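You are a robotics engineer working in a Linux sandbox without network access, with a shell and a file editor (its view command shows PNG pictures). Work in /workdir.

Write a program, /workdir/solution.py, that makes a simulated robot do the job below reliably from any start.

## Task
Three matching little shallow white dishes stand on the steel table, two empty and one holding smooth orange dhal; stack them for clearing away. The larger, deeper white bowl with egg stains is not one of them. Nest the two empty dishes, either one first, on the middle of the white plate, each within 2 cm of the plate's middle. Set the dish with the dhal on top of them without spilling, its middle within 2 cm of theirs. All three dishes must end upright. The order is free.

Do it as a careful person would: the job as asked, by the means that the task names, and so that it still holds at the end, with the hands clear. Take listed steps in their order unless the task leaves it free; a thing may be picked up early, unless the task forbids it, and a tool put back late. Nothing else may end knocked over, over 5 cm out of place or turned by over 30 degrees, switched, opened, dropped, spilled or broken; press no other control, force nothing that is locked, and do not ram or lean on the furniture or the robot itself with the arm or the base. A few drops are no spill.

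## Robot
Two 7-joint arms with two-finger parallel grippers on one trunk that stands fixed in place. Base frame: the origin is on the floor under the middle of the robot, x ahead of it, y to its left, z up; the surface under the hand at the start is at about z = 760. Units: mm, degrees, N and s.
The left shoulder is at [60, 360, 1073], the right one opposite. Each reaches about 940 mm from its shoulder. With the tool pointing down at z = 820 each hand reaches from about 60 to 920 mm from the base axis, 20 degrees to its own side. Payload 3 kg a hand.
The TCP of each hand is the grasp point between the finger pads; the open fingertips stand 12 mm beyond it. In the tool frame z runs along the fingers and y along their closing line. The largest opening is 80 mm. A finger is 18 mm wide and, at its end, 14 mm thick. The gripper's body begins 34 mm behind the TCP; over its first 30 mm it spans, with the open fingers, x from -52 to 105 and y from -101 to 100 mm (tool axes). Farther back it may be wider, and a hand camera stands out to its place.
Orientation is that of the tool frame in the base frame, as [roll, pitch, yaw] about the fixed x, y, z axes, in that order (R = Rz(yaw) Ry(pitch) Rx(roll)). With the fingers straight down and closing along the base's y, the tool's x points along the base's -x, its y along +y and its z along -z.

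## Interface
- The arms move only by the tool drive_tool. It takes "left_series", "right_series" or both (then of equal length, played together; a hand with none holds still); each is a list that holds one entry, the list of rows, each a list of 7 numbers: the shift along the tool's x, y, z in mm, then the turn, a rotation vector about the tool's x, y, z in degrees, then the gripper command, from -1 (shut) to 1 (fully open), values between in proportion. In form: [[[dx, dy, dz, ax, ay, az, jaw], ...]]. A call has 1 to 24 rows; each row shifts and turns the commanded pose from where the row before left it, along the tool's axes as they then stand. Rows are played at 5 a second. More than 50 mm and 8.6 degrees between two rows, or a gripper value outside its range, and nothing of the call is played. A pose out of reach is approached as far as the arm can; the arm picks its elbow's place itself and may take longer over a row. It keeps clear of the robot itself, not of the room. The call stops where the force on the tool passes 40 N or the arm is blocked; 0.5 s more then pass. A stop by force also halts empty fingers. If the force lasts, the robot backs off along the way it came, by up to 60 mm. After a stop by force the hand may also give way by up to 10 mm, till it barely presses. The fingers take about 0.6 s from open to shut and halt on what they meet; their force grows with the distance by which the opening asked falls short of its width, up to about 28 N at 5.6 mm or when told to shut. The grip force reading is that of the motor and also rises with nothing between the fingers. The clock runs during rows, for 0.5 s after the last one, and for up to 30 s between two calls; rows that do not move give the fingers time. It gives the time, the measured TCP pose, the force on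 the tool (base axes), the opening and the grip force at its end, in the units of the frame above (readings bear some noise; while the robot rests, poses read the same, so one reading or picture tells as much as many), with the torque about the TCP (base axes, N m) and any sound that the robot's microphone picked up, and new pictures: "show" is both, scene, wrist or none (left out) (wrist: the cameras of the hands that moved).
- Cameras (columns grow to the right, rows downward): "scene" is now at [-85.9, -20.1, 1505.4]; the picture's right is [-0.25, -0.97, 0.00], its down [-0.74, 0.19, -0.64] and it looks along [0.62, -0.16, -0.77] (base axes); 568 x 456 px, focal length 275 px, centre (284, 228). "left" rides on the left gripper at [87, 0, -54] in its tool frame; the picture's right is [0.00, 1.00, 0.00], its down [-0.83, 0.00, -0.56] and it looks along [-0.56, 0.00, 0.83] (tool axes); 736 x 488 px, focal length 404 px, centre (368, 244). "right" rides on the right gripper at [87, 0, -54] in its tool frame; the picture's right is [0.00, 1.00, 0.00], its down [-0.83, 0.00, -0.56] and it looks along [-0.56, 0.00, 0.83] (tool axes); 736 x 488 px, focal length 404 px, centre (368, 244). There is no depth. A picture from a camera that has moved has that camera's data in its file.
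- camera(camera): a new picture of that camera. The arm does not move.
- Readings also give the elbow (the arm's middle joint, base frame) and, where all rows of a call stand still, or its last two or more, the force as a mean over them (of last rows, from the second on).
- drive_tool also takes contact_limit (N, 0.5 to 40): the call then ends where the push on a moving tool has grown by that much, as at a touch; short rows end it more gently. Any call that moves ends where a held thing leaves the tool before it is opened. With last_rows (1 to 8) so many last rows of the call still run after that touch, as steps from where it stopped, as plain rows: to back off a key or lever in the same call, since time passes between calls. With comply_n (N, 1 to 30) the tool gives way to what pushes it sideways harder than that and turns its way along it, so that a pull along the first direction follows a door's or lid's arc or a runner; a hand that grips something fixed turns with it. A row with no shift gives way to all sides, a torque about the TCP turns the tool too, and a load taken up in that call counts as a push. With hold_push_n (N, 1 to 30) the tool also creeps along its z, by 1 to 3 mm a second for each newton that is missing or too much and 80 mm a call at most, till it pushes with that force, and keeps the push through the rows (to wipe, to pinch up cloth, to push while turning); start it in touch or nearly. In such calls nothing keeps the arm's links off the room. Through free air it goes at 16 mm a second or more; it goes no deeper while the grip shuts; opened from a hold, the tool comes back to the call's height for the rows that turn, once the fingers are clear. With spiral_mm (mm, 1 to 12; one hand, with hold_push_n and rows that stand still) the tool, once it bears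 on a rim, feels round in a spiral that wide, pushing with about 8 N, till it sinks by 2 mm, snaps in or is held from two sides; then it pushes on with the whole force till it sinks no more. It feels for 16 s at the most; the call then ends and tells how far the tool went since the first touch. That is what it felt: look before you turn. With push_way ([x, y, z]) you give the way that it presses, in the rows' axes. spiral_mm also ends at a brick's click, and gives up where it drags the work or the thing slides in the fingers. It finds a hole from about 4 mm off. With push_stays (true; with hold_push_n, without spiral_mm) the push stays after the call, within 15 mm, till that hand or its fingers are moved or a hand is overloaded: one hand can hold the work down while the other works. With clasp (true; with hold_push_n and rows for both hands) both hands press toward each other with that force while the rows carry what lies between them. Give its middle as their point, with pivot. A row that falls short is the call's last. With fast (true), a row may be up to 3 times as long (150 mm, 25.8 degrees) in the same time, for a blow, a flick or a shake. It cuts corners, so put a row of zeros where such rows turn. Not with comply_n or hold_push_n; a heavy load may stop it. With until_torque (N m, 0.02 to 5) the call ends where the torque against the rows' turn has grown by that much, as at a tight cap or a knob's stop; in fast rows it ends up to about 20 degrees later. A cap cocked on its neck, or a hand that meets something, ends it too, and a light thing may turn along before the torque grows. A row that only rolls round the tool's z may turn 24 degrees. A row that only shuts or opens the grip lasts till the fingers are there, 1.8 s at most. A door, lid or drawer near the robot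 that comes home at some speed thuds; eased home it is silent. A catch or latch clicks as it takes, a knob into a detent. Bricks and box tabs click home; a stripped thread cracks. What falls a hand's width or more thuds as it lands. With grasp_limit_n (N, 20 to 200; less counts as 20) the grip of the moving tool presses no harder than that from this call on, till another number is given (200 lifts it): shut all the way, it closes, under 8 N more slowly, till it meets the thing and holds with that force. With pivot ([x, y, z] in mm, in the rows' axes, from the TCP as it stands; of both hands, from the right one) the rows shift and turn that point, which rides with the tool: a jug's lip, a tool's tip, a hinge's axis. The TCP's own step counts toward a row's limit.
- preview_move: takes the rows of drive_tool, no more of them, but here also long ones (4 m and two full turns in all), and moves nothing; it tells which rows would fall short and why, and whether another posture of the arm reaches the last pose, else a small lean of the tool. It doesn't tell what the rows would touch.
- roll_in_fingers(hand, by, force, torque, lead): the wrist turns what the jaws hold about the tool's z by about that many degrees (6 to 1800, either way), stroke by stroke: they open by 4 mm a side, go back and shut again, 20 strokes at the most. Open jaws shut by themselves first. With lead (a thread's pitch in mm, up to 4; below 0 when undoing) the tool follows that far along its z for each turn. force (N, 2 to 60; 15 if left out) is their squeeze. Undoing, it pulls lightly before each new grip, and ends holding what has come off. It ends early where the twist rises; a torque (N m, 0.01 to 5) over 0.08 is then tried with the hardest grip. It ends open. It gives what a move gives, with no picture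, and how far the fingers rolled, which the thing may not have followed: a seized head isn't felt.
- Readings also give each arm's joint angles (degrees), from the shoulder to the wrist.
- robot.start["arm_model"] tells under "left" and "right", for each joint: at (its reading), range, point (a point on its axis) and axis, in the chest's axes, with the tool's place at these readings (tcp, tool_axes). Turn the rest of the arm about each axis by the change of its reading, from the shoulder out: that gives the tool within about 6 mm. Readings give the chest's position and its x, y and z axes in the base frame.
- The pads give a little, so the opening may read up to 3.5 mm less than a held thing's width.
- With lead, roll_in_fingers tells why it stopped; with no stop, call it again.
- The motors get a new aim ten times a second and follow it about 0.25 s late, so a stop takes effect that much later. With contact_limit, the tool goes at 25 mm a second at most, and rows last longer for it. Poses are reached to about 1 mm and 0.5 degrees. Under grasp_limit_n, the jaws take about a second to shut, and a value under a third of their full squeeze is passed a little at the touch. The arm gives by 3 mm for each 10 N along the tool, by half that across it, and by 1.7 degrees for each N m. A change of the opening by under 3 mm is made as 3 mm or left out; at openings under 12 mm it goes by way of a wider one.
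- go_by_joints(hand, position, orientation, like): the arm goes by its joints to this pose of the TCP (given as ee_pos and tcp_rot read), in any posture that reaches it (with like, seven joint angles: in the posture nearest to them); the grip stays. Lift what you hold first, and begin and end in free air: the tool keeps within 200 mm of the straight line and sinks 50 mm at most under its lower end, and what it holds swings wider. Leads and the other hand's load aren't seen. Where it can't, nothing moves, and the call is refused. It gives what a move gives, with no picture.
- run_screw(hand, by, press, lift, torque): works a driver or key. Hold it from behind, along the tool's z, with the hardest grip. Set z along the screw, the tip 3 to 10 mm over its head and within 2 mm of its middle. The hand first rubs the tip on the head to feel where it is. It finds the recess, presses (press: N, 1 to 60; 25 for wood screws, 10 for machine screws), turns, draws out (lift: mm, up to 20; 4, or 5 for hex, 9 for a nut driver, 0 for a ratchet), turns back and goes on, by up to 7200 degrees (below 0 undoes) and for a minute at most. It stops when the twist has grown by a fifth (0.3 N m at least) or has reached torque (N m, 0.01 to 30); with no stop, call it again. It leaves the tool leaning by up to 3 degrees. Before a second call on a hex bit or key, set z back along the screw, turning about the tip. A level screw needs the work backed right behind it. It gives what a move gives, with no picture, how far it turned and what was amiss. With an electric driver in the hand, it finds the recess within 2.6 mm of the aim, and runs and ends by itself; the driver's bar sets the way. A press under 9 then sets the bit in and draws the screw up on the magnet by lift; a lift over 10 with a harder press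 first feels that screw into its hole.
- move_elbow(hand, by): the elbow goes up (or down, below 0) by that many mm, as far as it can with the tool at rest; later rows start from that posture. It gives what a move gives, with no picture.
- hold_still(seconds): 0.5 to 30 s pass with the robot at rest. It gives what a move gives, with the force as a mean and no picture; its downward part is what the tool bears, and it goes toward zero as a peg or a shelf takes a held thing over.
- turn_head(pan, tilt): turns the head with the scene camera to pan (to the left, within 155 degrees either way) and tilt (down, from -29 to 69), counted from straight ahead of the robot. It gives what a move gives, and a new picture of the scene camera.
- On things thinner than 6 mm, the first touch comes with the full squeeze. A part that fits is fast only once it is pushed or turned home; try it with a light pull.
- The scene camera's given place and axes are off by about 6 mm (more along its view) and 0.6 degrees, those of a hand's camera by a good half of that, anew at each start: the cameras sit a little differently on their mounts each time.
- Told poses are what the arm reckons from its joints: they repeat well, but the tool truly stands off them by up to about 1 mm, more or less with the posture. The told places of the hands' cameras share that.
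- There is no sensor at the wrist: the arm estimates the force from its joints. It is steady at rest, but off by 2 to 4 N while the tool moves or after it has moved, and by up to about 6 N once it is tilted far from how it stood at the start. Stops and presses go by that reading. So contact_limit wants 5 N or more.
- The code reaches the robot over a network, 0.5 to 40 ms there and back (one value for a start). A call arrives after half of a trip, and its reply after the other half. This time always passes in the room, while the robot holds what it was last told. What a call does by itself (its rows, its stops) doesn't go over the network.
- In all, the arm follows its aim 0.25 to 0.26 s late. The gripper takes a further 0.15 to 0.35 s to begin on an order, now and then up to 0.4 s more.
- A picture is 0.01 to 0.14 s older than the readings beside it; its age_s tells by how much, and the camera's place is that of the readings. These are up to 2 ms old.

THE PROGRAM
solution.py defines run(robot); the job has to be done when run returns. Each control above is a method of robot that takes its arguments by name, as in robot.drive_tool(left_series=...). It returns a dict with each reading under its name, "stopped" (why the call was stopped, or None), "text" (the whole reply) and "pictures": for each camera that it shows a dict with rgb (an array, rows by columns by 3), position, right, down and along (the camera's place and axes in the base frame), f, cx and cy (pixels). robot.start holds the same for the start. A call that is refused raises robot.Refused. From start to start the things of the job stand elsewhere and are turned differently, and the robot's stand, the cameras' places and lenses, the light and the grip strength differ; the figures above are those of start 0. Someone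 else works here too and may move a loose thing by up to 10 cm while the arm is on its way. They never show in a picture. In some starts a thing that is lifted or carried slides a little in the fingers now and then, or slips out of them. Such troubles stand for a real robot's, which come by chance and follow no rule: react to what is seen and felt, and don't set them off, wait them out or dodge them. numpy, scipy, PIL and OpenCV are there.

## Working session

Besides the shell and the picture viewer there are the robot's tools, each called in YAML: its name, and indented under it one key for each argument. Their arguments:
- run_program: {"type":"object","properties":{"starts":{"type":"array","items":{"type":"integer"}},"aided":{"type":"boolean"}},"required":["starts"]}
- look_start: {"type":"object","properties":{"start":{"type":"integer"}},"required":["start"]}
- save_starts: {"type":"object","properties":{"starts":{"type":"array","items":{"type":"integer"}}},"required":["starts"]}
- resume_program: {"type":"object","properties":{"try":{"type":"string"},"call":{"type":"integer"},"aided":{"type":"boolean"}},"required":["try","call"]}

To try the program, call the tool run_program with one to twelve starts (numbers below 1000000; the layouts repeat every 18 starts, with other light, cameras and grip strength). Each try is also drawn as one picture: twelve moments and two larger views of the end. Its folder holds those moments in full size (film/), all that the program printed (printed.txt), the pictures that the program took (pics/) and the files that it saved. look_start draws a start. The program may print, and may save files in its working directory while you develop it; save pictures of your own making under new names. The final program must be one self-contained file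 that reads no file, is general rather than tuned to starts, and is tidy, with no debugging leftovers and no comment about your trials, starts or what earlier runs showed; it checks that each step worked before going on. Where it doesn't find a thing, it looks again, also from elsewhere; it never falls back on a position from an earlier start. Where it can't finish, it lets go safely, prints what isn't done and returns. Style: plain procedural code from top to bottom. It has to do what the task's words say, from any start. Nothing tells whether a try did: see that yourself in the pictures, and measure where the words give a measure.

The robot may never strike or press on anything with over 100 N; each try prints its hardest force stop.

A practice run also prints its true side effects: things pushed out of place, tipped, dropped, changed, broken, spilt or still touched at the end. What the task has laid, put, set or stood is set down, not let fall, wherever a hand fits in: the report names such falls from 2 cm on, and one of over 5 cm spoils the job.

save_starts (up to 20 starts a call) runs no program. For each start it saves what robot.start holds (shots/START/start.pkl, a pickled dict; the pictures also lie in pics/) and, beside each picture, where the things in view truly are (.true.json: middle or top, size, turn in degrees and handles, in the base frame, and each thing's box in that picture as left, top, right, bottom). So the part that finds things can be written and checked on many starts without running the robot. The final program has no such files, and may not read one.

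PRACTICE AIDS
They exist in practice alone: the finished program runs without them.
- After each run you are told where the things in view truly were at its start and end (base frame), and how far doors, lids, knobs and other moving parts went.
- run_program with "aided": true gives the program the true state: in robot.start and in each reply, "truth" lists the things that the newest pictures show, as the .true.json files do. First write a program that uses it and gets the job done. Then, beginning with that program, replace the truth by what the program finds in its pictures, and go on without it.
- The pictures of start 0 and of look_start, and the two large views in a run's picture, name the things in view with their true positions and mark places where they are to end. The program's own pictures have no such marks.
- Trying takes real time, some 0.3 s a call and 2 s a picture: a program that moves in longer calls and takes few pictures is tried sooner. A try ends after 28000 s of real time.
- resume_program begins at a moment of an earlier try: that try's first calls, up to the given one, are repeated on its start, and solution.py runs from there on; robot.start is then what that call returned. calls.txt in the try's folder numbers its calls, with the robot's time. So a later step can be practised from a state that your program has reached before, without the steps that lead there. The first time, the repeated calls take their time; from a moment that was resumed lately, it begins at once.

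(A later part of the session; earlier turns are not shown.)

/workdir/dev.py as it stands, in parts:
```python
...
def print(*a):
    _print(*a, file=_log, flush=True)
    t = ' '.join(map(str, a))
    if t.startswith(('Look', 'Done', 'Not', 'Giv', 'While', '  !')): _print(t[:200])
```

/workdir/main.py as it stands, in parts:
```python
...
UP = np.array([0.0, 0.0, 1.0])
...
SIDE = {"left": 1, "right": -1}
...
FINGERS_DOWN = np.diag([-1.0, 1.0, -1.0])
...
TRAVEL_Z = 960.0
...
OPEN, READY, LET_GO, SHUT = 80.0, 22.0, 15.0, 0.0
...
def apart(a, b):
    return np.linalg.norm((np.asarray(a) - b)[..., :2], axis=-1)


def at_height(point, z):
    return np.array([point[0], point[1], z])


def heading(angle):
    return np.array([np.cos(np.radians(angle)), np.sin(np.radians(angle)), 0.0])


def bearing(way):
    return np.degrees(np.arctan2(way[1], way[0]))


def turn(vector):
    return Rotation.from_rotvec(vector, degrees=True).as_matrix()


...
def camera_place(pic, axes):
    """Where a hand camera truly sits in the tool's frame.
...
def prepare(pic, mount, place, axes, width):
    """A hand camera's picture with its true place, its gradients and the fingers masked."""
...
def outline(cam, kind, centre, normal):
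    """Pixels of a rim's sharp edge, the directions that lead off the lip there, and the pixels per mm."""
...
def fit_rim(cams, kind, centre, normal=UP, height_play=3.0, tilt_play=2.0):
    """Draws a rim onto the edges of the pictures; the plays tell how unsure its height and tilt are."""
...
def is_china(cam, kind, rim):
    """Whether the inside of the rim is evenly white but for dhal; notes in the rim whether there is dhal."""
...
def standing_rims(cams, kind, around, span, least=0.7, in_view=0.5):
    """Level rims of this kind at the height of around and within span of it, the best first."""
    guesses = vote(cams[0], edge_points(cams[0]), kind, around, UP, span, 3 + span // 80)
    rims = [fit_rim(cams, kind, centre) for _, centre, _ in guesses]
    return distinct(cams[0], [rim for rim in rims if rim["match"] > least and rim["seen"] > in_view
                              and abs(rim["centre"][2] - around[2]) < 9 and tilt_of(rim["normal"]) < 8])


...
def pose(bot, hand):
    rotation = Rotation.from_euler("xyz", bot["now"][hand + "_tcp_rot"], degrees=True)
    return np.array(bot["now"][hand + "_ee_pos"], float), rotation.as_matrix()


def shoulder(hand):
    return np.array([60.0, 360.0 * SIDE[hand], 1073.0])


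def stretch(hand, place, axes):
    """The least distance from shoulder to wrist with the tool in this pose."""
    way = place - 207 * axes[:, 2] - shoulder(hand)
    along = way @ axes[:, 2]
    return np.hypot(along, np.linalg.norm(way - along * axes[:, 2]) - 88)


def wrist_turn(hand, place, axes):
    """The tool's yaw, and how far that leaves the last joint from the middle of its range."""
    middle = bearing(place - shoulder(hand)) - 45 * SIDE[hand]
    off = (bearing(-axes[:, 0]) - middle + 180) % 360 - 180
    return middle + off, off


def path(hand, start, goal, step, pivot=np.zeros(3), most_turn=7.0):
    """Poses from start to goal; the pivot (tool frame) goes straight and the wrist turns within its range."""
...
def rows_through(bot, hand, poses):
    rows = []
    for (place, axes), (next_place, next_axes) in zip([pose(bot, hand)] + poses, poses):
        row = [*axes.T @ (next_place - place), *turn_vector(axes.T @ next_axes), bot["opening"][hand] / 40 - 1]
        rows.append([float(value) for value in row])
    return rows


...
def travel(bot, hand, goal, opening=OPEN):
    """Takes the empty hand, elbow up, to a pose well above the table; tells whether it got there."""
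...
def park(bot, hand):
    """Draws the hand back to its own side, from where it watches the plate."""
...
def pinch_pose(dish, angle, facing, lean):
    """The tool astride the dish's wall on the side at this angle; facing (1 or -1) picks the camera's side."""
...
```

View /workdir/runs/024_start204/film.png

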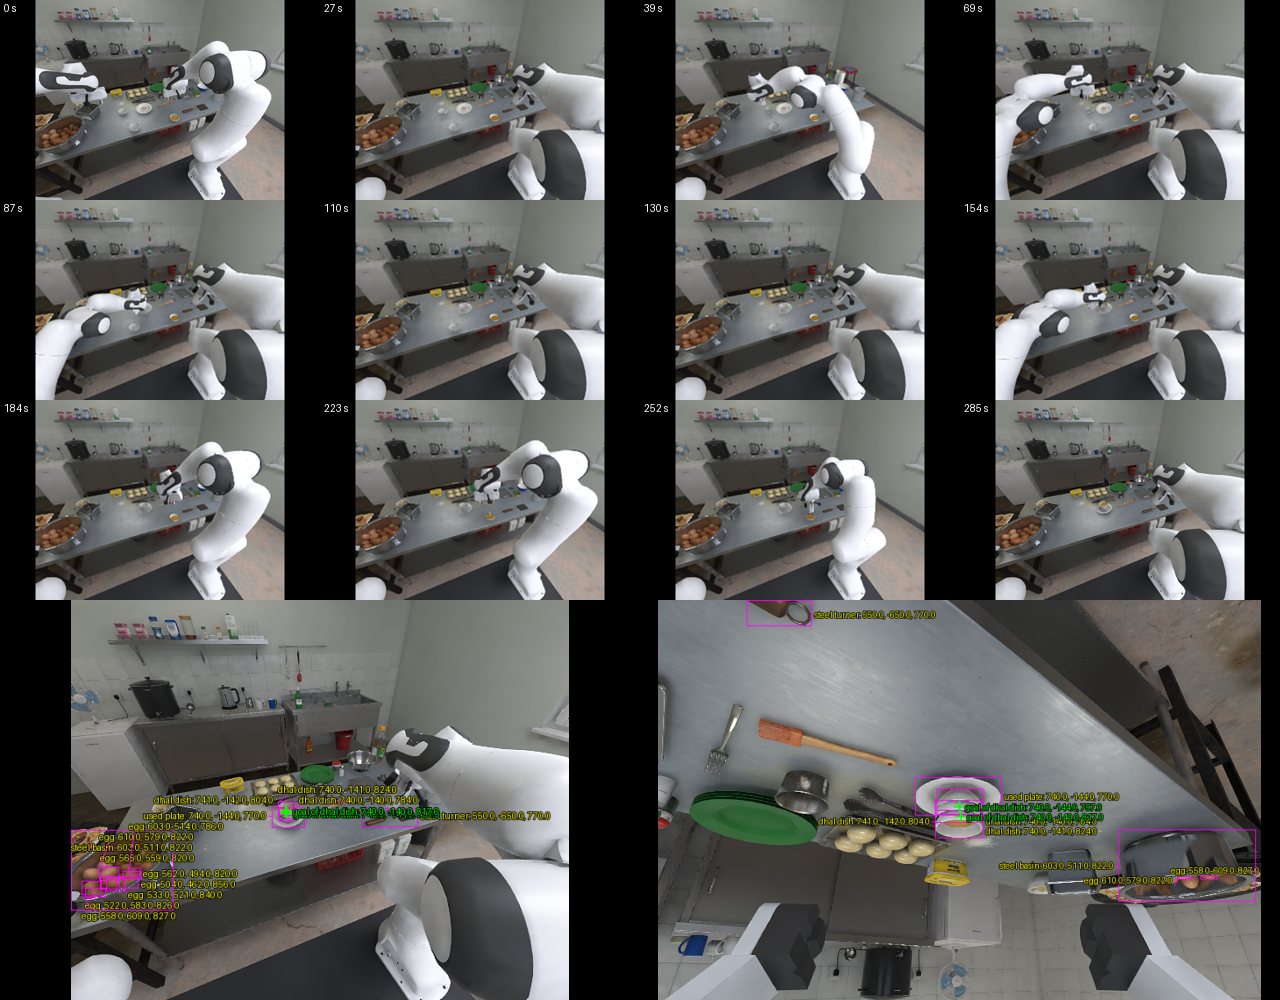

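View /workdir/runs/025_start211/film.png

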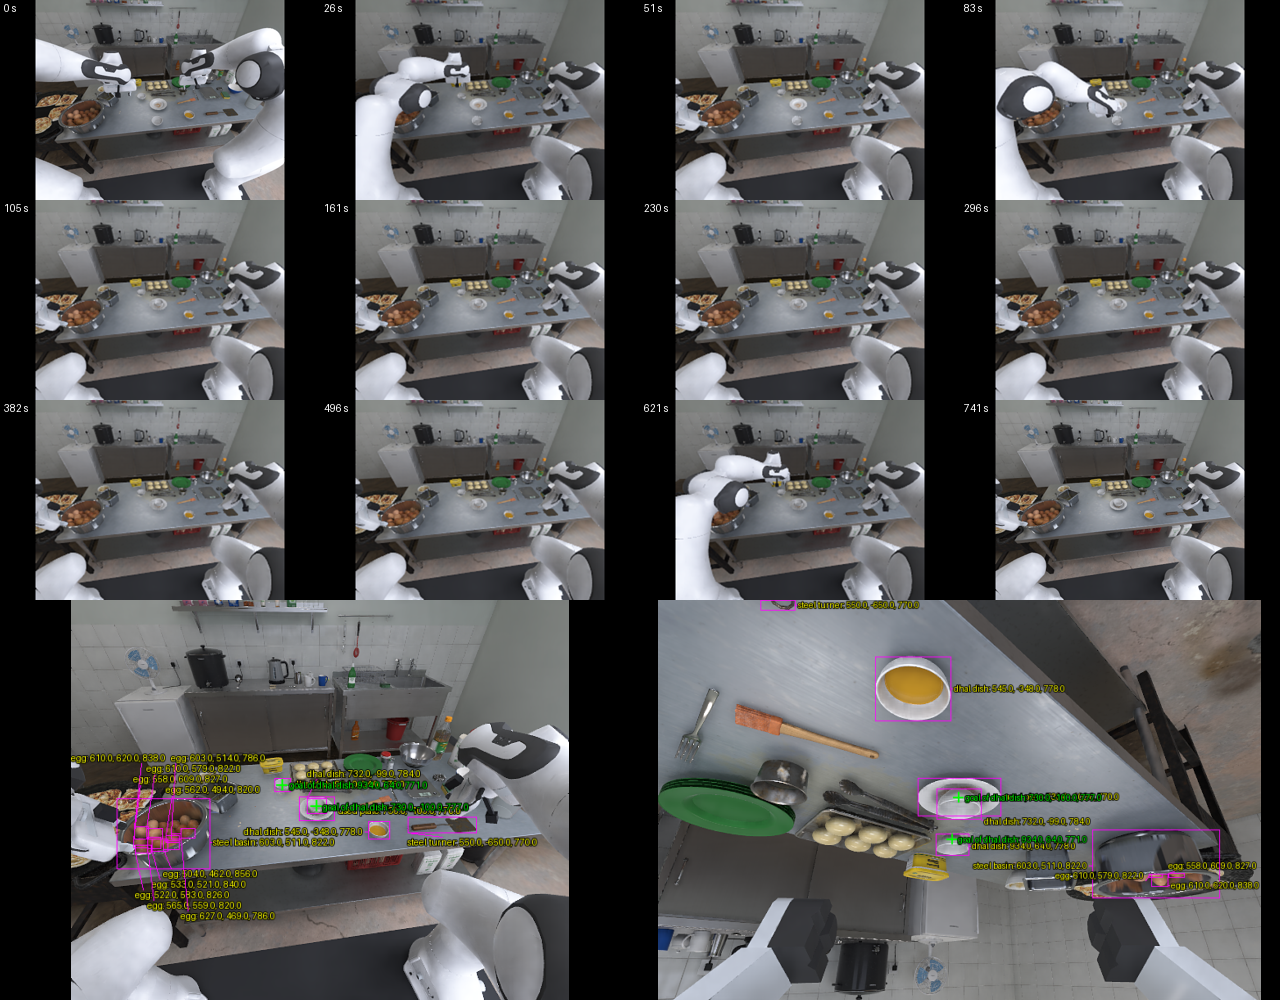

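```bash
cd /workdir && sed -n 1,90p runs/025_start211/calls.txt | cut -c1-150; cat dev.py; cat drop.py; ls runs/025_start211/pics | head -60
```

```text
1 2.9 s go_by_joints
2 5.4 s go_by_joints
3 5.5 s camera
4 7.8 s go_by_joints
5 7.8 s camera
6 14.8 s go_by_joints
7 18.1 s go_by_joints
8 18.1 s camera
9 19.8 s go_by_joints
10 19.8 s camera
11 25.6 s drive_tool
12 28.8 s go_by_joints
13 28.8 s preview_move
14 30.3 s drive_tool
15 30.3 s camera
16 31.5 s drive_tool
17 31.5 s camera
18 33.3 s drive_tool
19 34.8 s drive_tool
20 38.4 s go_by_joints
21 42.3 s go_by_joints
22 42.3 s camera
23 43.9 s go_by_joints
24 43.9 s camera
25 50.9 s go_by_joints
26 54.4 s go_by_joints
27 54.4 s camera
28 56.0 s go_by_joints
29 56.0 s camera
30 63.7 s go_by_joints
31 66.9 s go_by_joints
32 66.9 s camera
33 68.4 s go_by_joints
34 68.4 s camera
35 76.2 s go_by_joints
36 78.2 s drive_tool
37 80.8 s go_by_joints
38 80.8 s preview_move
39 82.6 s drive_tool
40 82.6 s camera
41 83.6 s drive_tool
42 83.6 s camera
43 85.3 s drive_tool
44 86.9 s drive_tool
45 88.0 s drive_tool
46 88.0 s camera
47 88.1 s camera
48 90.3 s drive_tool
49 90.3 s camera
50 90.4 s camera
51 92.2 s drive_tool
52 92.2 s camera
53 93.6 s drive_tool
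54 95.7 s drive_tool
55 97.0 s drive_tool
56 98.3 s drive_tool
57 100.0 s drive_tool
58 102.0 s drive_tool
59 105.4 s go_by_joints
60 108.6 s go_by_joints
61 108.6 s camera
62 110.1 s go_by_joints
63 110.2 s camera
64 118.8 s go_by_joints
65 122.2 s go_by_joints
66 122.2 s camera
67 124.0 s go_by_joints
68 124.0 s camera
69 134.2 s go_by_joints
70 137.6 s go_by_joints
71 137.6 s camera
72 139.1 s go_by_joints
73 139.2 s camera
74 146.4 s go_by_joints
75 149.8 s go_by_joints
76 149.8 s camera
77 151.6 s go_by_joints
78 151.6 s camera
79 161.5 s go_by_joints
80 164.8 s go_by_joints
81 164.8 s camera
82 166.4 s go_by_joints
83 166.4 s camera
84 173.6 s go_by_joints
85 176.9 s go_by_joints
86 177.0 s camera
87 178.8 s go_by_joints
88 178.8 s camera
89 189.5 s go_by_joints
90 193.5 s go_by_joints


# ======== development logging only ========
import time as _time, pickle as _pickle
np.set_printoptions(precision=1, suppress=True, linewidth=160)
_n = [0]
def _r(rim):
    return f"{rim['centre']}/{tilt_of(rim['normal']):.0f} m{rim.get('match',0):.2f} s{rim.get('seen',0):.2f}{' dhal' if rim.get('dhal') else ''}"
def _wrap(name, fn):
    old = globals()[name]
    globals()[name] = lambda *a, **k: fn(old, *a, **k)
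def _look(old, bot, hand):
    cam = old(bot, hand); _n[0] += 1
    _pickle.dump(dict(pic={k: cam[k] for k in ('rgb','position','right','down','along','f','cx','cy')}, pose=pose(bot, hand), width=bot['now'][hand+'_width'], hand=hand, truth=bot['now'].get('truth')), open(f'{_n[0]:03d}.pkl', 'wb')) if SAVE else 0
    return cam
def _close(old, bot, point, *a):
    t = _time.process_time(); v = old(bot, point, *a)
    print(f"t{bot['now']['time_s']} #{_n[0]} close {point[:2].round()} P", [_r(r) for r in v['plates']], 'D', [_r(r) for r in v['dishes']], f'cpu{_time.process_time()-t:.1f}')
    return v
def _note(old, bot, cam):
    old(bot, cam); print(f'#{_n[0]} wide', [('P' if s['kind'] is PLATE else 'D') + f"{s['centre'][:2].round()}{s.get('match',0):.2f}" for s in bot['sightings']])
def _plan(old, bot, dish, goal, *a):
    t = _time.process_time(); p = old(bot, dish, goal, *a)
    print('plan', p and ({k: p[k] for k in ('hand','angle','facing','lean','yaw')}, round(float(p['cost']),1), [int(s[2]-795) for s in sum(p['legs'],[])]), goal, f'cpu{_time.process_time()-t:.1f}')
    return p
def _hold(old, bot):
    cam, d = old(bot); h = bot['load']['hand']
    print(f"  #{_n[0]} hold {_r(held_rim(bot))[:-12]} depth {d:.1f} w{bot['now'][h+'_width']}")
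    return cam, d
def _fit(old, cams, kind, *a, **k):
    r = old(cams, kind, *a, **k); _last[0] = r; return r
_last = [None]
def _seat(old, cam, goal, level):
    try: return old(cam, goal, level)
    finally: print('  seat', _r(_last[0]), 'expected', goal)
def _set(old, bot, c):
    ok = old(bot, c); h = bot['load']['hand']
    print('  set', ok, held_rim(bot)['centre'] - c, 'F', bot['now'][h+'_contact_force'], str(bot['now']['stopped'])[:20]); return ok
def _play(old, bot, hand, poses, **k):
    ok = old(bot, hand, poses, **k)
    if not ok and 'as much as was asked' not in str(bot['now']['stopped']):
        print('  !play', hand, pose(bot, hand)[0], 'goal', poses[-1][0], bot['now']['stopped'], bot['now'][hand+'_joint angles'], [l for l in bot['now']['text'].split('\n') if 'short' in l or 'note' in l])
    return ok
def _can(old, bot, hand, poses):
    ok = old(bot, hand, poses)
    if not ok: print('  !preview', hand)
    return ok
def _travel(old, bot, hand, goal, *a):
    t = bot['now']['time_s']; ok = old(bot, hand, goal, *a)
    ok or print('  !travel', hand, goal[0], np.round(bot['now'][hand+'_joint angles']), f"{bot['now']['time_s']-t:.1f}s", bot['now']['stopped'] or '')
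    return ok
def _carry(old, bot, centres, step, *a, **k):
    t = bot['now']['time_s']; ok = old(bot, centres, step, *a, **k)
    if step > 10: print(f"  carry {step} {bot['now']['time_s']-t:.1f}s")
    return ok
for _a, _b in dict(travel=_travel, carry=_carry, look=_look, look_closely=_close, note_sightings=_note, plan_move=_plan, check_hold=_hold, fit_rim=_fit, seat_below=_seat, set_down=_set, play=_play, can_follow=_can).items():
    _wrap(_a, _b)
SAVE = 1
import sys as _sys
_log = open('log.txt', 'w')
_print = print
def print(*a):
    _print(*a, file=_log, flush=True)
    t = ' '.join(map(str, a))
    if t.startswith(('Look', 'Done', 'Not', 'Giv', 'While', '  !')): _print(t[:200])


# ======== practice only: drops a dish on purpose to exercise the recovery ========
import random as _random
_drops = []; _armed = [False]
def _carry2(old, bot, centres, step, *a, **k):
    key = (bot['count'])
    if step == 45 and key not in _drops and bot['count'] in DROP_AT:
        _drops.append(key); _armed[0] = True
    return old(bot, centres, step, *a, **k)
def _play2(old, bot, hand, poses, **k):
    if not _armed[0]: return old(bot, hand, poses, **k)
    _armed[0] = False
    rows = rows_through(bot, hand, poses[:24]); n = len(rows)
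    i = _random.choice([3, 4, 4])
    for r in rows[i:i + 2]: r[6] = 11 / 40 - 1
    bot['now'] = bot['robot'].drive_tool(**{hand + '_series': [rows]})
    set_jaws(bot, hand, SHUT)
    print('  !drop row', i, 'of', n)
    return True
def _close2(old, bot, point, *a):
    v = old(bot, point, *a)
    t = bot['robot'].camera(camera=nearer_hand(point)).get('truth') or []
    print('   truth', [{k: x[k] for k in x if k not in ('box', 'size', 'name')} for x in t if 'dish' in x.get('name', '') and 'oil' not in x['name']] if isinstance(t, list) else t)
    return v
_wrap('carry', _carry2); _wrap('play', _play2)
DROP_AT = (1,)
000_left.json
000_left.png
000_right.json
000_right.png
000_scene.json
000_scene.png
004_right.json
004_right.png
006_right.json
006_right.png
010_left.json
010_left.png
012_left.json
012_left.png
019_left.json
019_left.png
022_left.json
022_left.png
028_right.json
028_right.png
031_right.json
031_right.png
035_left.json
035_left.png
038_left.json
038_left.png
042_right.json
042_right.png
044_right.json
044_right.png
052_left.json
052_left.png
054_left.json
054_left.png
059_left.json
059_left.png
060_right.json
060_right.png
062_left.json
062_left.png
063_right.json
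063_right.png
065_left.json
065_left.png
077_right.json
077_right.png
079_right.json
079_right.png
083_left.json
083_left.png
085_left.json
085_left.png
089_right.json
089_right.png
091_right.json
091_right.png
095_left.json
095_left.png
097_left.json
097_left.png
```

```bash
cd /workdir && cp main.py main_v4.py && cat > exp_reach.py <<'EOF'


def run(robot):
    bot = dict(robot=robot, now=robot.start, opening={hand: OPEN for hand in SIDE}, mount={},
               sightings=[], trodden=[], lost_at=[], stalled=[], plate=None, load=None, count=0, laid=0)
    park(bot, "right")
    hand = "left"
    way = heading(-19)
    def dish_at(d): return dict(centre=at_height(shoulder(hand) + d * way, 795.0), normal=UP)
    def hook(d, lean):
        axes = turn(bearing(way) * UP) @ turn([0, -lean, 0]) @ turn(180 * UP) @ FINGERS_DOWN
        return at_height(shoulder(hand) + (d - 44) * way, 793.0), axes
    cases = [("pinch", f, l, (lambda d, f=f, l=l: pinch_pose(dish_at(d), -19 + 180, f, l))) for f in (1, -1) for l in (14, 29, 32)]
    cases += [("hook", 0, l, (lambda d, l=l: hook(d, l))) for l in (30, 40, 50)]
    for name, f, l, fn in cases:
        place, axes = fn(860)
        ok = travel(bot, hand, (at_height(place, TRAVEL_Z), axes), READY)
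        lo, hi = 820, 980
        text = ''
        for _ in range(7):
            mid = (lo + hi) / 2
            way_ = path(hand, pose(bot, hand), fn(mid), 50)
            reply = robot.preview_move(left_series=[rows_through(bot, hand, way_)])
            if "would fall short" not in reply["text"]: lo = mid
            else: hi = mid; text = reply["text"]
        print(name, f, l, ok, 'max', lo, 'stretch', round(stretch(hand, *fn(lo)), 1), 'twist', round(wrist_turn(hand, *fn(lo))[1]), bot['now']['left_joint angles'], '|', text[:330].replace('\n', ' '))
EOF
cat main.py exp_reach.py > solution.py
```

```text
(no output)
```

resume_program:
  try: "025_start211"
  call: 58

```text
start 211: the program ran to its end; ended at 128 s after 74 calls; force stops 0; side effects: none; picture: runs/026_start211/film.png
truly, at the start (base frame, mm): dhal dish middle [861.0, 60.0, 778.0], turned 101.0 degrees; used plate middle [730.0, -100.0, 770.0], turned -90.0 degrees; dhal dish middle [515.0, -63.0, 778.0], turned 89.0 degrees; dhal dish middle [545.0, -348.0, 778.0], turned -81.0 degrees; oil brush middle [750.0, -395.0, 766.0], turned -78.0 degrees; dough crumb middle [670.0, 265.0, 761.0], turned -90.0 degrees; egg middle [504.0, 462.0, 856.0], turned 1.0 degrees; steel turner middle [550.0, -650.0, 770.0], turned -90.0 degrees; steel oil dish middle [890.0, -390.0, 784.0], turned -90.0 degrees; egg middle [562.0, 494.0, 820.0], turned 135.0 degrees; egg middle [579.0, 473.0, 785.0], turned 149.0 degrees; egg middle [627.0, 469.0, 786.0], turned -135.0 degrees; egg middle [533.0, 521.0, 840.0], turned -20.0 degrees; egg middle [678.0, 460.0, 785.0], turned 119.0 degrees; steel basin middle [603.0, 511.0, 822.0], turned -90.0 degrees; fork middle [840.0,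 -530.0, 771.0], turned -2.0 degrees
truly, at the end (base frame, mm): dhal dish middle [934.0, 64.0, 778.0], turned 101.0 degrees; used plate middle [730.0, -100.0, 770.0], turned -90.0 degrees; dhal dish middle [732.0, -99.0, 784.0], turned 103.0 degrees; dhal dish middle [545.0, -348.0, 778.0], turned -81.0 degrees; dough ball middle [1021.0, -45.0, 781.0]; dough crumb middle [670.0, 265.0, 761.0], turned -90.0 degrees; square steel pan middle [840.0, 376.0, 810.0], turned -124.0 degrees; lid middle [1125.0, 125.0, 818.0], turned -82.0 degrees; steel tongs middle [895.0, -176.0, 775.0], turned -93.0 degrees; steel turner middle [550.0, -650.0, 770.0], turned -90.0 degrees; tub of ghee middle [1125.0, 125.0, 790.0], turned -82.0 degrees; dough ball middle [1024.0, -130.0, 781.0]; dough ball middle [1105.0, -41.0, 781.0]; blue paper slip middle [786.0, 385.0, 760.0], its own corners [[779.0, 415.0, 760.0], [768.0, 359.0, 760.0], [793.0, 355.0, 760.0], [804.0, 411.0, 760.0]], 100% lying open; dough tray middle [1065.0, -130.0, 769.0], turned -88.0 degrees; dough ball middle [1108.0, -126.0, 781.0]
pinch 1 14 True max 893.75 stretch 722.3 twist 135 [27.9, 51.2, -14.7, 62.1, 13.8, 54.1, 84.5] | left hand would fall short: row 4 (row 4: the arm is stretched; short by 10.0 mm and 0.0 degrees; no clear posture reaches the last pose from here)
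pinch 1 29 True max 927.5 stretch 721.9 twist 135 [28.2, 44.1, -11.5, 80.5, 13.7, 27.4, 82.5] | left hand would fall short: row 4 (row 4: the arm is stretched; short by 5.0 mm and 0.0 degrees; no clear posture reaches the last pose from here)
pinch 1 32 True max 932.5 stretch 722.0 twist 135 [35.7, 45.2, -20.8, 81.9, 28.4, 25.0, 73.3] | left hand would fall short: row 4 (row 4: the arm is stretched; short by 6.0 mm and 0.0 degrees; no clear posture reaches the last pose from here)
pinch -1 14 True max 892.5 stretch 721.1 twist -45 [17.0, 50.2, 3.3, 62.7, -3.1, 53.2, -88.6] | left hand would fall short: row 4 (row 4: the arm is stretched; short by 7.0 mm and 0.0 degrees; no clear posture reaches the last pose from here)
pinch -1 29 True max 926.25 stretch 720.7 twist -45 [18.2, 43.2, 1.0, 81.3, -1.9, 26.3, -88.6] | left hand would fall short: row 4 (row 4: the arm is stretched; short by 4.0 mm and 0.0 degrees; no clear posture reaches the last pose from here)
pinch -1 32 True max 931.25 stretch 720.7 twist -45 [1.9, 45.3, 21.2, 82.0, -28.9, 24.8, -72.9] | left hand would fall short: row 4 (row 4: the arm is stretched; short by 4.0 mm and 0.0 degrees; no clear posture reaches the last pose from here)
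hook 0 30 True max 930.0 stretch 721.0 twist -135 [6.3, 44.1, 15.7, 81.7, -19.9, 26.5, -168.7] | left hand would fall short: row 4 (row 4: the arm is stretched; short by 4.0 mm and 0.0 degrees; no clear posture reaches the last pose from here)
hook 0 40 True max 943.75 stretch 721.6 twist -135 [6.4, 43.2, 13.3, 87.8, -28.4, 10.9, -160.2] | left hand would fall short: row 4 (row 4: the arm is stretched; short by 5.0 mm and 0.0 degrees; no clear posture reaches the last pose from here)
hook 0 50 True max 947.5 stretch 721.0 twist -135 [10.2, 44.3, 4.3, 87.9, -49.6, -2.8, -136.5] | left hand would fall short: row 4 (row 4: the arm is stretched; short by 5.0 mm and 0.0 degrees; no clear posture reaches the last pose from here)
```

```bash
cd /workdir && cp main.py solution.py; cat runs/024_start203/pics/000_left.json; echo; ls runs/024_start203/pics | grep png | tr '\n' ' '; echo; ls runs/025_start208/pics | grep png | tr '\n' ' '; echo; grep -l "plate is no longer" runs/*/printed.txt; grep -l "dish is no longer" runs/*/printed.txt | wc -l; ls runs | wc -l; cat mont.py
```

```text
{"position": [473.1, 246.3, 1129.5], "right": [-0.0, 1.0, -0.0002], "down": [0.827, 0.0001, 0.5621], "along": [0.5621, -0.0001, -0.827], "f": 404.2, "cx": 368.0, "cy": 244.0, "age_s": 0.122}
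000_left.png 000_right.png 000_scene.png 003_right.png 006_right.png 010_left.png 012_left.png 020_right.png 022_right.png 027_right.png 028_left.png 030_right.png 031_left.png 041_right.png 044_right.png 047_right.png 049_right.png 052_right.png 054_right.png 060_right.png 062_right.png 067_right.png 068_left.png 070_right.png 071_left.png 074_right.png 083_right.png 086_right.png 090_left.png 092_left.png 098_left.png 100_left.png 105_left.png 106_right.png 108_left.png 109_right.png 112_left.png 123_right.png 125_right.png 128_right.png 130_right.png 137_left.png 139_left.png 144_left.png 145_right.png 147_left.png 148_right.png 150_left.png 161_right.png 163_right.png 
000_left.png 000_right.png 000_scene.png 003_right.png 006_right.png 010_left.png 013_left.png 019_left.png 021_left.png 026_left.png 027_right.png 029_left.png 030_right.png 033_left.png 044_right.png 047_right.png 050_right.png 052_right.png 056_left.png 058_left.png 061_left.png 068_left.png 074_right.png 076_right.png 080_left.png 082_left.png 086_right.png 088_right.png 095_left.png 097_left.png 102_left.png 103_right.png 105_left.png 106_right.png 109_left.png 119_right.png 121_right.png 124_right.png 126_right.png 133_left.png 135_left.png 140_left.png 141_right.png 143_left.png 144_right.png 153_left.png 155_left.png 159_right.png 161_right.png 164_right.png 166_right.png 171_right.png 173_right.png 178_right.png 179_left.png 181_right.png 182_left.png 184_right.png 193_right.png 195_right.png 
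runs/024_start203/printed.txt
runs/025_start208/printed.txt
28
101
import sys,pickle
from PIL import Image
d=sys.argv[1]; ns=sys.argv[2:]
im=Image.new('RGB',(736*2,488*((len(ns)+1)//2)))
for i,n in enumerate(ns):
    if n.endswith('.png'): a=Image.open(d+'/'+n)
    else: a=Image.fromarray(pickle.load(open(d+'/%03d.pkl'%int(n),'rb'))['pic']['rgb'])
    im.paste(a,((i%2)*736,(i//2)*488))
im.save('m.png')
```

```bash
cd /workdir && cat > fa.py <<'EOF'
import json, sys, numpy as np, cv2
from PIL import Image
import main as m
def load(d, n):
    j = json.load(open(f'{d}/pics/{n}.json')); j['rgb'] = np.array(Image.open(f'{d}/pics/{n}.png').convert('RGB'))
    for k in ('position','right','down','along'): j[k] = np.array(j[k])
    V = np.array([[0,1,0],[-np.cos(np.radians(34)),0,-np.sin(np.radians(34))],[-np.sin(np.radians(34)),0,np.cos(np.radians(34))]])
    axes = np.array([j['right'], j['down'], j['along']]).T @ V
    return j, j['position'] - axes @ m.CAMERA_IN_TOOL, axes
def cam_of(d, n):
    hand = n.split('_')[1]
    p0, pl, ax = load(d, '000_' + hand); mount = m.camera_place(p0, ax)
    p, pl, ax = load(d, n)
    return m.prepare(p, mount, pl, ax, 80)
if __name__ == '__main__':
    ims = []
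    for d, ns, plate in (('runs/024_start203', ('068_left','071_left'), (715,-138)), ('runs/025_start208', ('141_right','144_right'), (695,-33))):
        for n in ns:
            cam = cam_of(d, n); im = cam['rgb'].copy()
            rims = m.standing_rims([cam], m.PLATE, np.array([*plate, 778.5]), 140, 0.5, 0.6)
            for r in rims:
                print(d, n, r['centre'].round(), round(r['match'],2), round(r['seen'],2), m.is_china(cam, m.PLATE, r))
                for p in m.outline(cam, m.PLATE, r['centre'], r['normal'])[0]: cv2.circle(im, tuple(int(x) for x in p), 1, (255,0,0), -1)
            t = m.fit_rim([cam], m.PLATE, np.array([*plate, 778.5])); print('   true', t['centre'].round(), round(t['match'],2))
            ims.append(im)
    Image.fromarray(np.vstack([np.hstack(ims[:2]), np.hstack(ims[2:])])).save('m.png')
EOF
python3 fa.py
```

```text
runs/024_start203 068_left [ 712. -129.  778.] 0.7 1.0 False
   true [ 713. -130.  778.] 0.67
runs/024_start203 071_left [ 713. -129.  778.] 0.67 1.0 False
runs/024_start203 071_left [ 663. -223.  778.] 0.51 1.0 False
   true [ 713. -130.  778.] 0.67
runs/025_start208 141_right [696. -32. 778.] 0.51 1.0 False
runs/025_start208 141_right [726.  58. 778.] 0.51 1.0 True
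   true [696. -32. 778.] 0.51
runs/025_start208 144_right [725.  60. 779.] 0.6 1.0 True
runs/025_start208 144_right [696. -32. 779.] 0.59 1.0 True
   true [696. -32. 778.] 0.58
```

View /workdir/m.png

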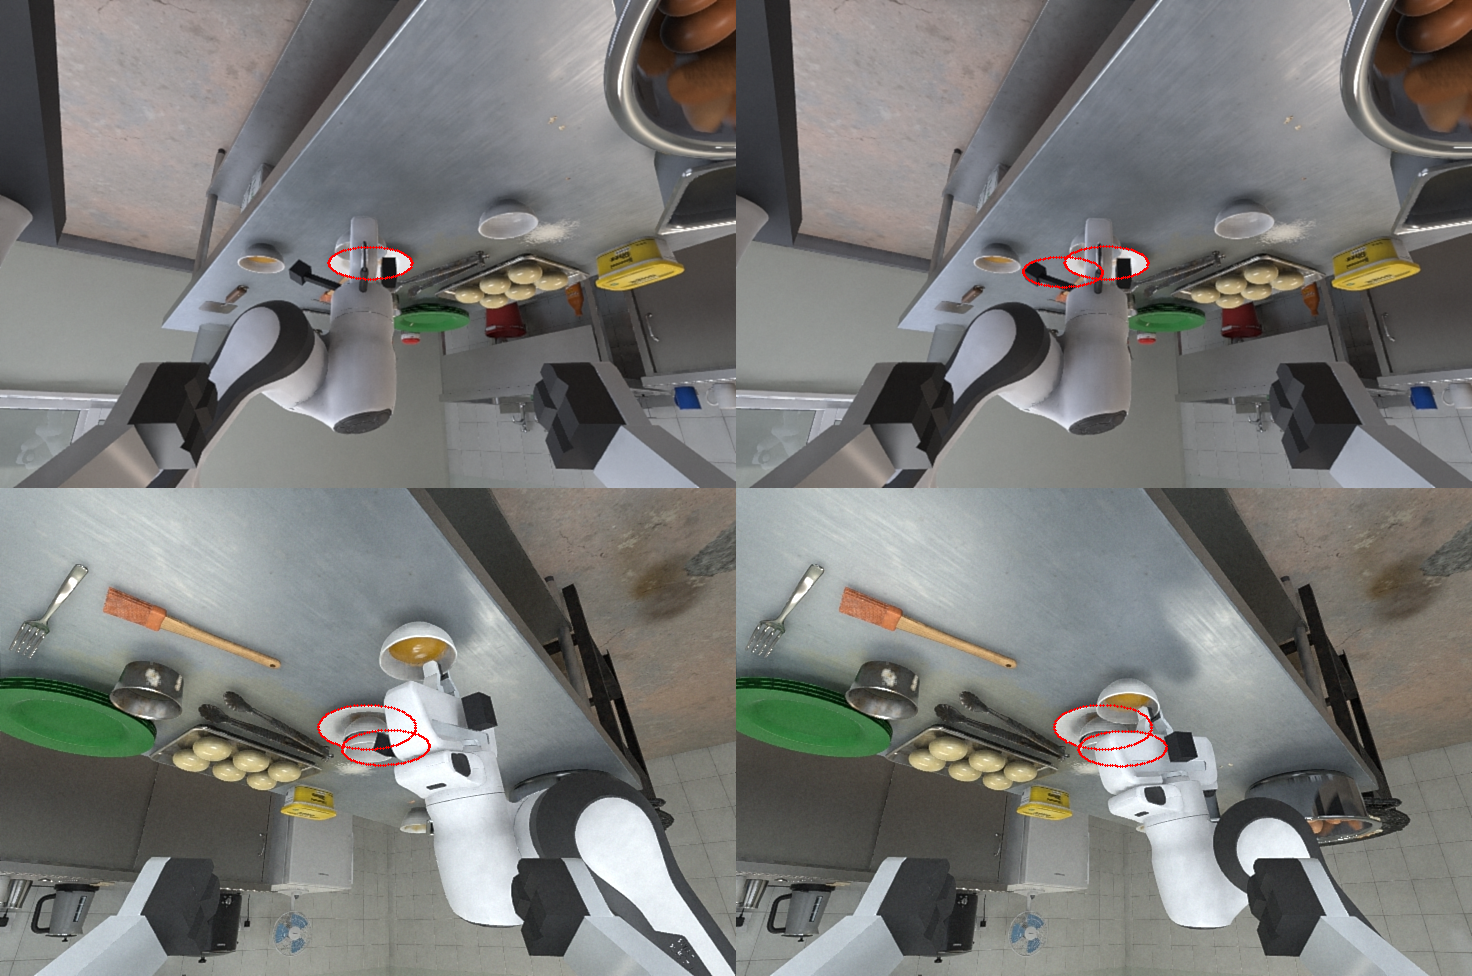

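```bash
cd /workdir && cat > fa2.py <<'EOF'
import glob, json, re, os, numpy as np, pickle
from multiprocessing import Pool
import main as m
from fa import cam_of
PL = {0:(720,0),1:(762,-96),2:(599,-12),3:(726,-54),4:(754,-73),5:(715,-138),6:(740,-144),7:(680,-100),8:(642,502),9:(794,-75),10:(695,-33),11:(751,-101),12:(780,0),13:(730,-100),14:(671,-26),15:(730,0),16:(800,-61),17:(780,-100)}
def job(a):
    d, n = a
    s = int(d.split('start')[1]); true = np.array([*PL[s % 18], 778.5])
    cam = cam_of(d, n); out = []
    rng = np.random.default_rng(hash(n) % 1000)
    for known in (true, true + rng.uniform(50, 100) * m.heading(rng.uniform(0, 360))):
        plates = [r for r in m.standing_rims([cam], m.PLATE, known, 140, 0.5, 0.6) if m.is_china(cam, m.PLATE, r)]
        stay = m.fit_rim([cam], m.PLATE, known)['match']
        out.append((stay, [(r['match'], m.apart(r['centre'], known), m.apart(r['centre'], true)) for r in plates]))
    return d, n, out
if __name__ == '__main__':
    jobs = []
    for d in sorted(glob.glob('runs/02[0-5]_*')):
        for f in sorted(glob.glob(d + '/pics/*.json')):
            n = os.path.basename(f)[:-5]
            if n.startswith('000') or 'scene' in n: continue
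            p = json.load(open(f))['position']
            if abs(p[0] - 290) < 4 and abs(abs(p[1]) - 510) < 4: jobs.append((d, n))
    print(len(jobs))
    pickle.dump(Pool(os.cpu_count()).map(job, jobs), open('fa2.pkl', 'wb'))
EOF
time python3 fa2.py && python3 - <<'EOF'
import pickle, numpy as np
R = pickle.load(open('/workdir/fa2.pkl','rb'))
for least, margin in ((0.6,-9),(0.6,0.15),(0.6,0.25),(0.7,0.15),(0.7,0.25),(0.75,0.25),(0.8,0.25)):
    def alarm(o):
        stay, ps = o; ps = [p for p in ps if p[0] > least]
        return bool(ps) and min(p[1] for p in ps) > 25 and ps[0][0] > stay + margin
    print(least, margin, 'false', sum(alarm(o[0]) for _,_,o in R), 'detected', sum(alarm(o[1]) for _,_,o in R), 'of', len(R))
print(sorted([(round(p[0],2), round(o[0][0],2)) for _,_,o in R for p in o[0][1] if p[1] > 25])[-15:])
EOF
```

```text
305
0.6 -9 false 2 detected 243 of 305
0.6 0.15 false 1 detected 242 of 305
0.6 0.25 false 1 detected 234 of 305
0.7 0.15 false 0 detected 232 of 305
0.7 0.25 false 0 detected 229 of 305
0.75 0.25 false 0 detected 228 of 305
0.8 0.25 false 0 detected 220 of 305
[(np.float64(0.55), np.float64(0.83)), (np.float64(0.55), np.float64(0.92)), (np.float64(0.55), np.float64(0.94)), (np.float64(0.56), np.float64(0.46)), (np.float64(0.56), np.float64(0.47)), (np.float64(0.56), np.float64(0.93)), (np.float64(0.57), np.float64(0.98)), (np.float64(0.58), np.float64(0.71)), (np.float64(0.59), np.float64(0.51)), (np.float64(0.59), np.float64(0.8)), (np.float64(0.59), np.float64(0.8)), (np.float64(0.59), np.float64(0.97)), (np.float64(0.6), np.float64(0.58)), (np.float64(0.62), np.float64(1.0)), (np.float64(0.7), np.float64(0.41))]
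real	0m49.576s
user	1m28.800s
sys	0m1.858s
```

```bash
cd /workdir && python3 - <<'EOF'
import glob, re, numpy as np
mv = []
for f in sorted(glob.glob('runs/0*/log.txt')):
    L = open(f).read().split('\n')
    for i, l in enumerate(L):
        if 'dish is no longer' in l:
            def D(l): return [np.array([float(x) for x in g.split()]) for g in re.findall(r"'\[([-\d\. ]+)\]/", l.split(' D ')[1])] if ' close ' in l else []
            prev = [x for x in L[:i] if ' close ' in x][-1]
            old = D(prev)
            if not old: continue
            old = old[0]
            for l2 in L[i:]:
                c = [p for p in D(l2) if p[2] < 800 and 15 < np.linalg.norm(p[:2] - old[:2]) < 115]
                if c:
                    mv.append((f.split('/')[1], old[:2], c[0][:2])); break
d = np.array([np.linalg.norm(b - a) for _, a, b in mv])
print(len(d), np.sort(d).round())
s = np.array([60, 360])
print([(n[4:], int(np.linalg.norm(a - s)), int(np.linalg.norm(b - s))) for n, a, b in mv if np.linalg.norm(a - s) > 780 and a[1] > 0])
EOF
```

```text
17 [15. 54. 58. 61. 61. 65. 66. 68. 69. 71. 71. 72. 73. 79. 81. 82. 82.]
[('start14', 782, 702), ('start15', 806, 834), ('start31', 855, 790), ('start37', 790, 757), ('start66', 789, 804)]
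```

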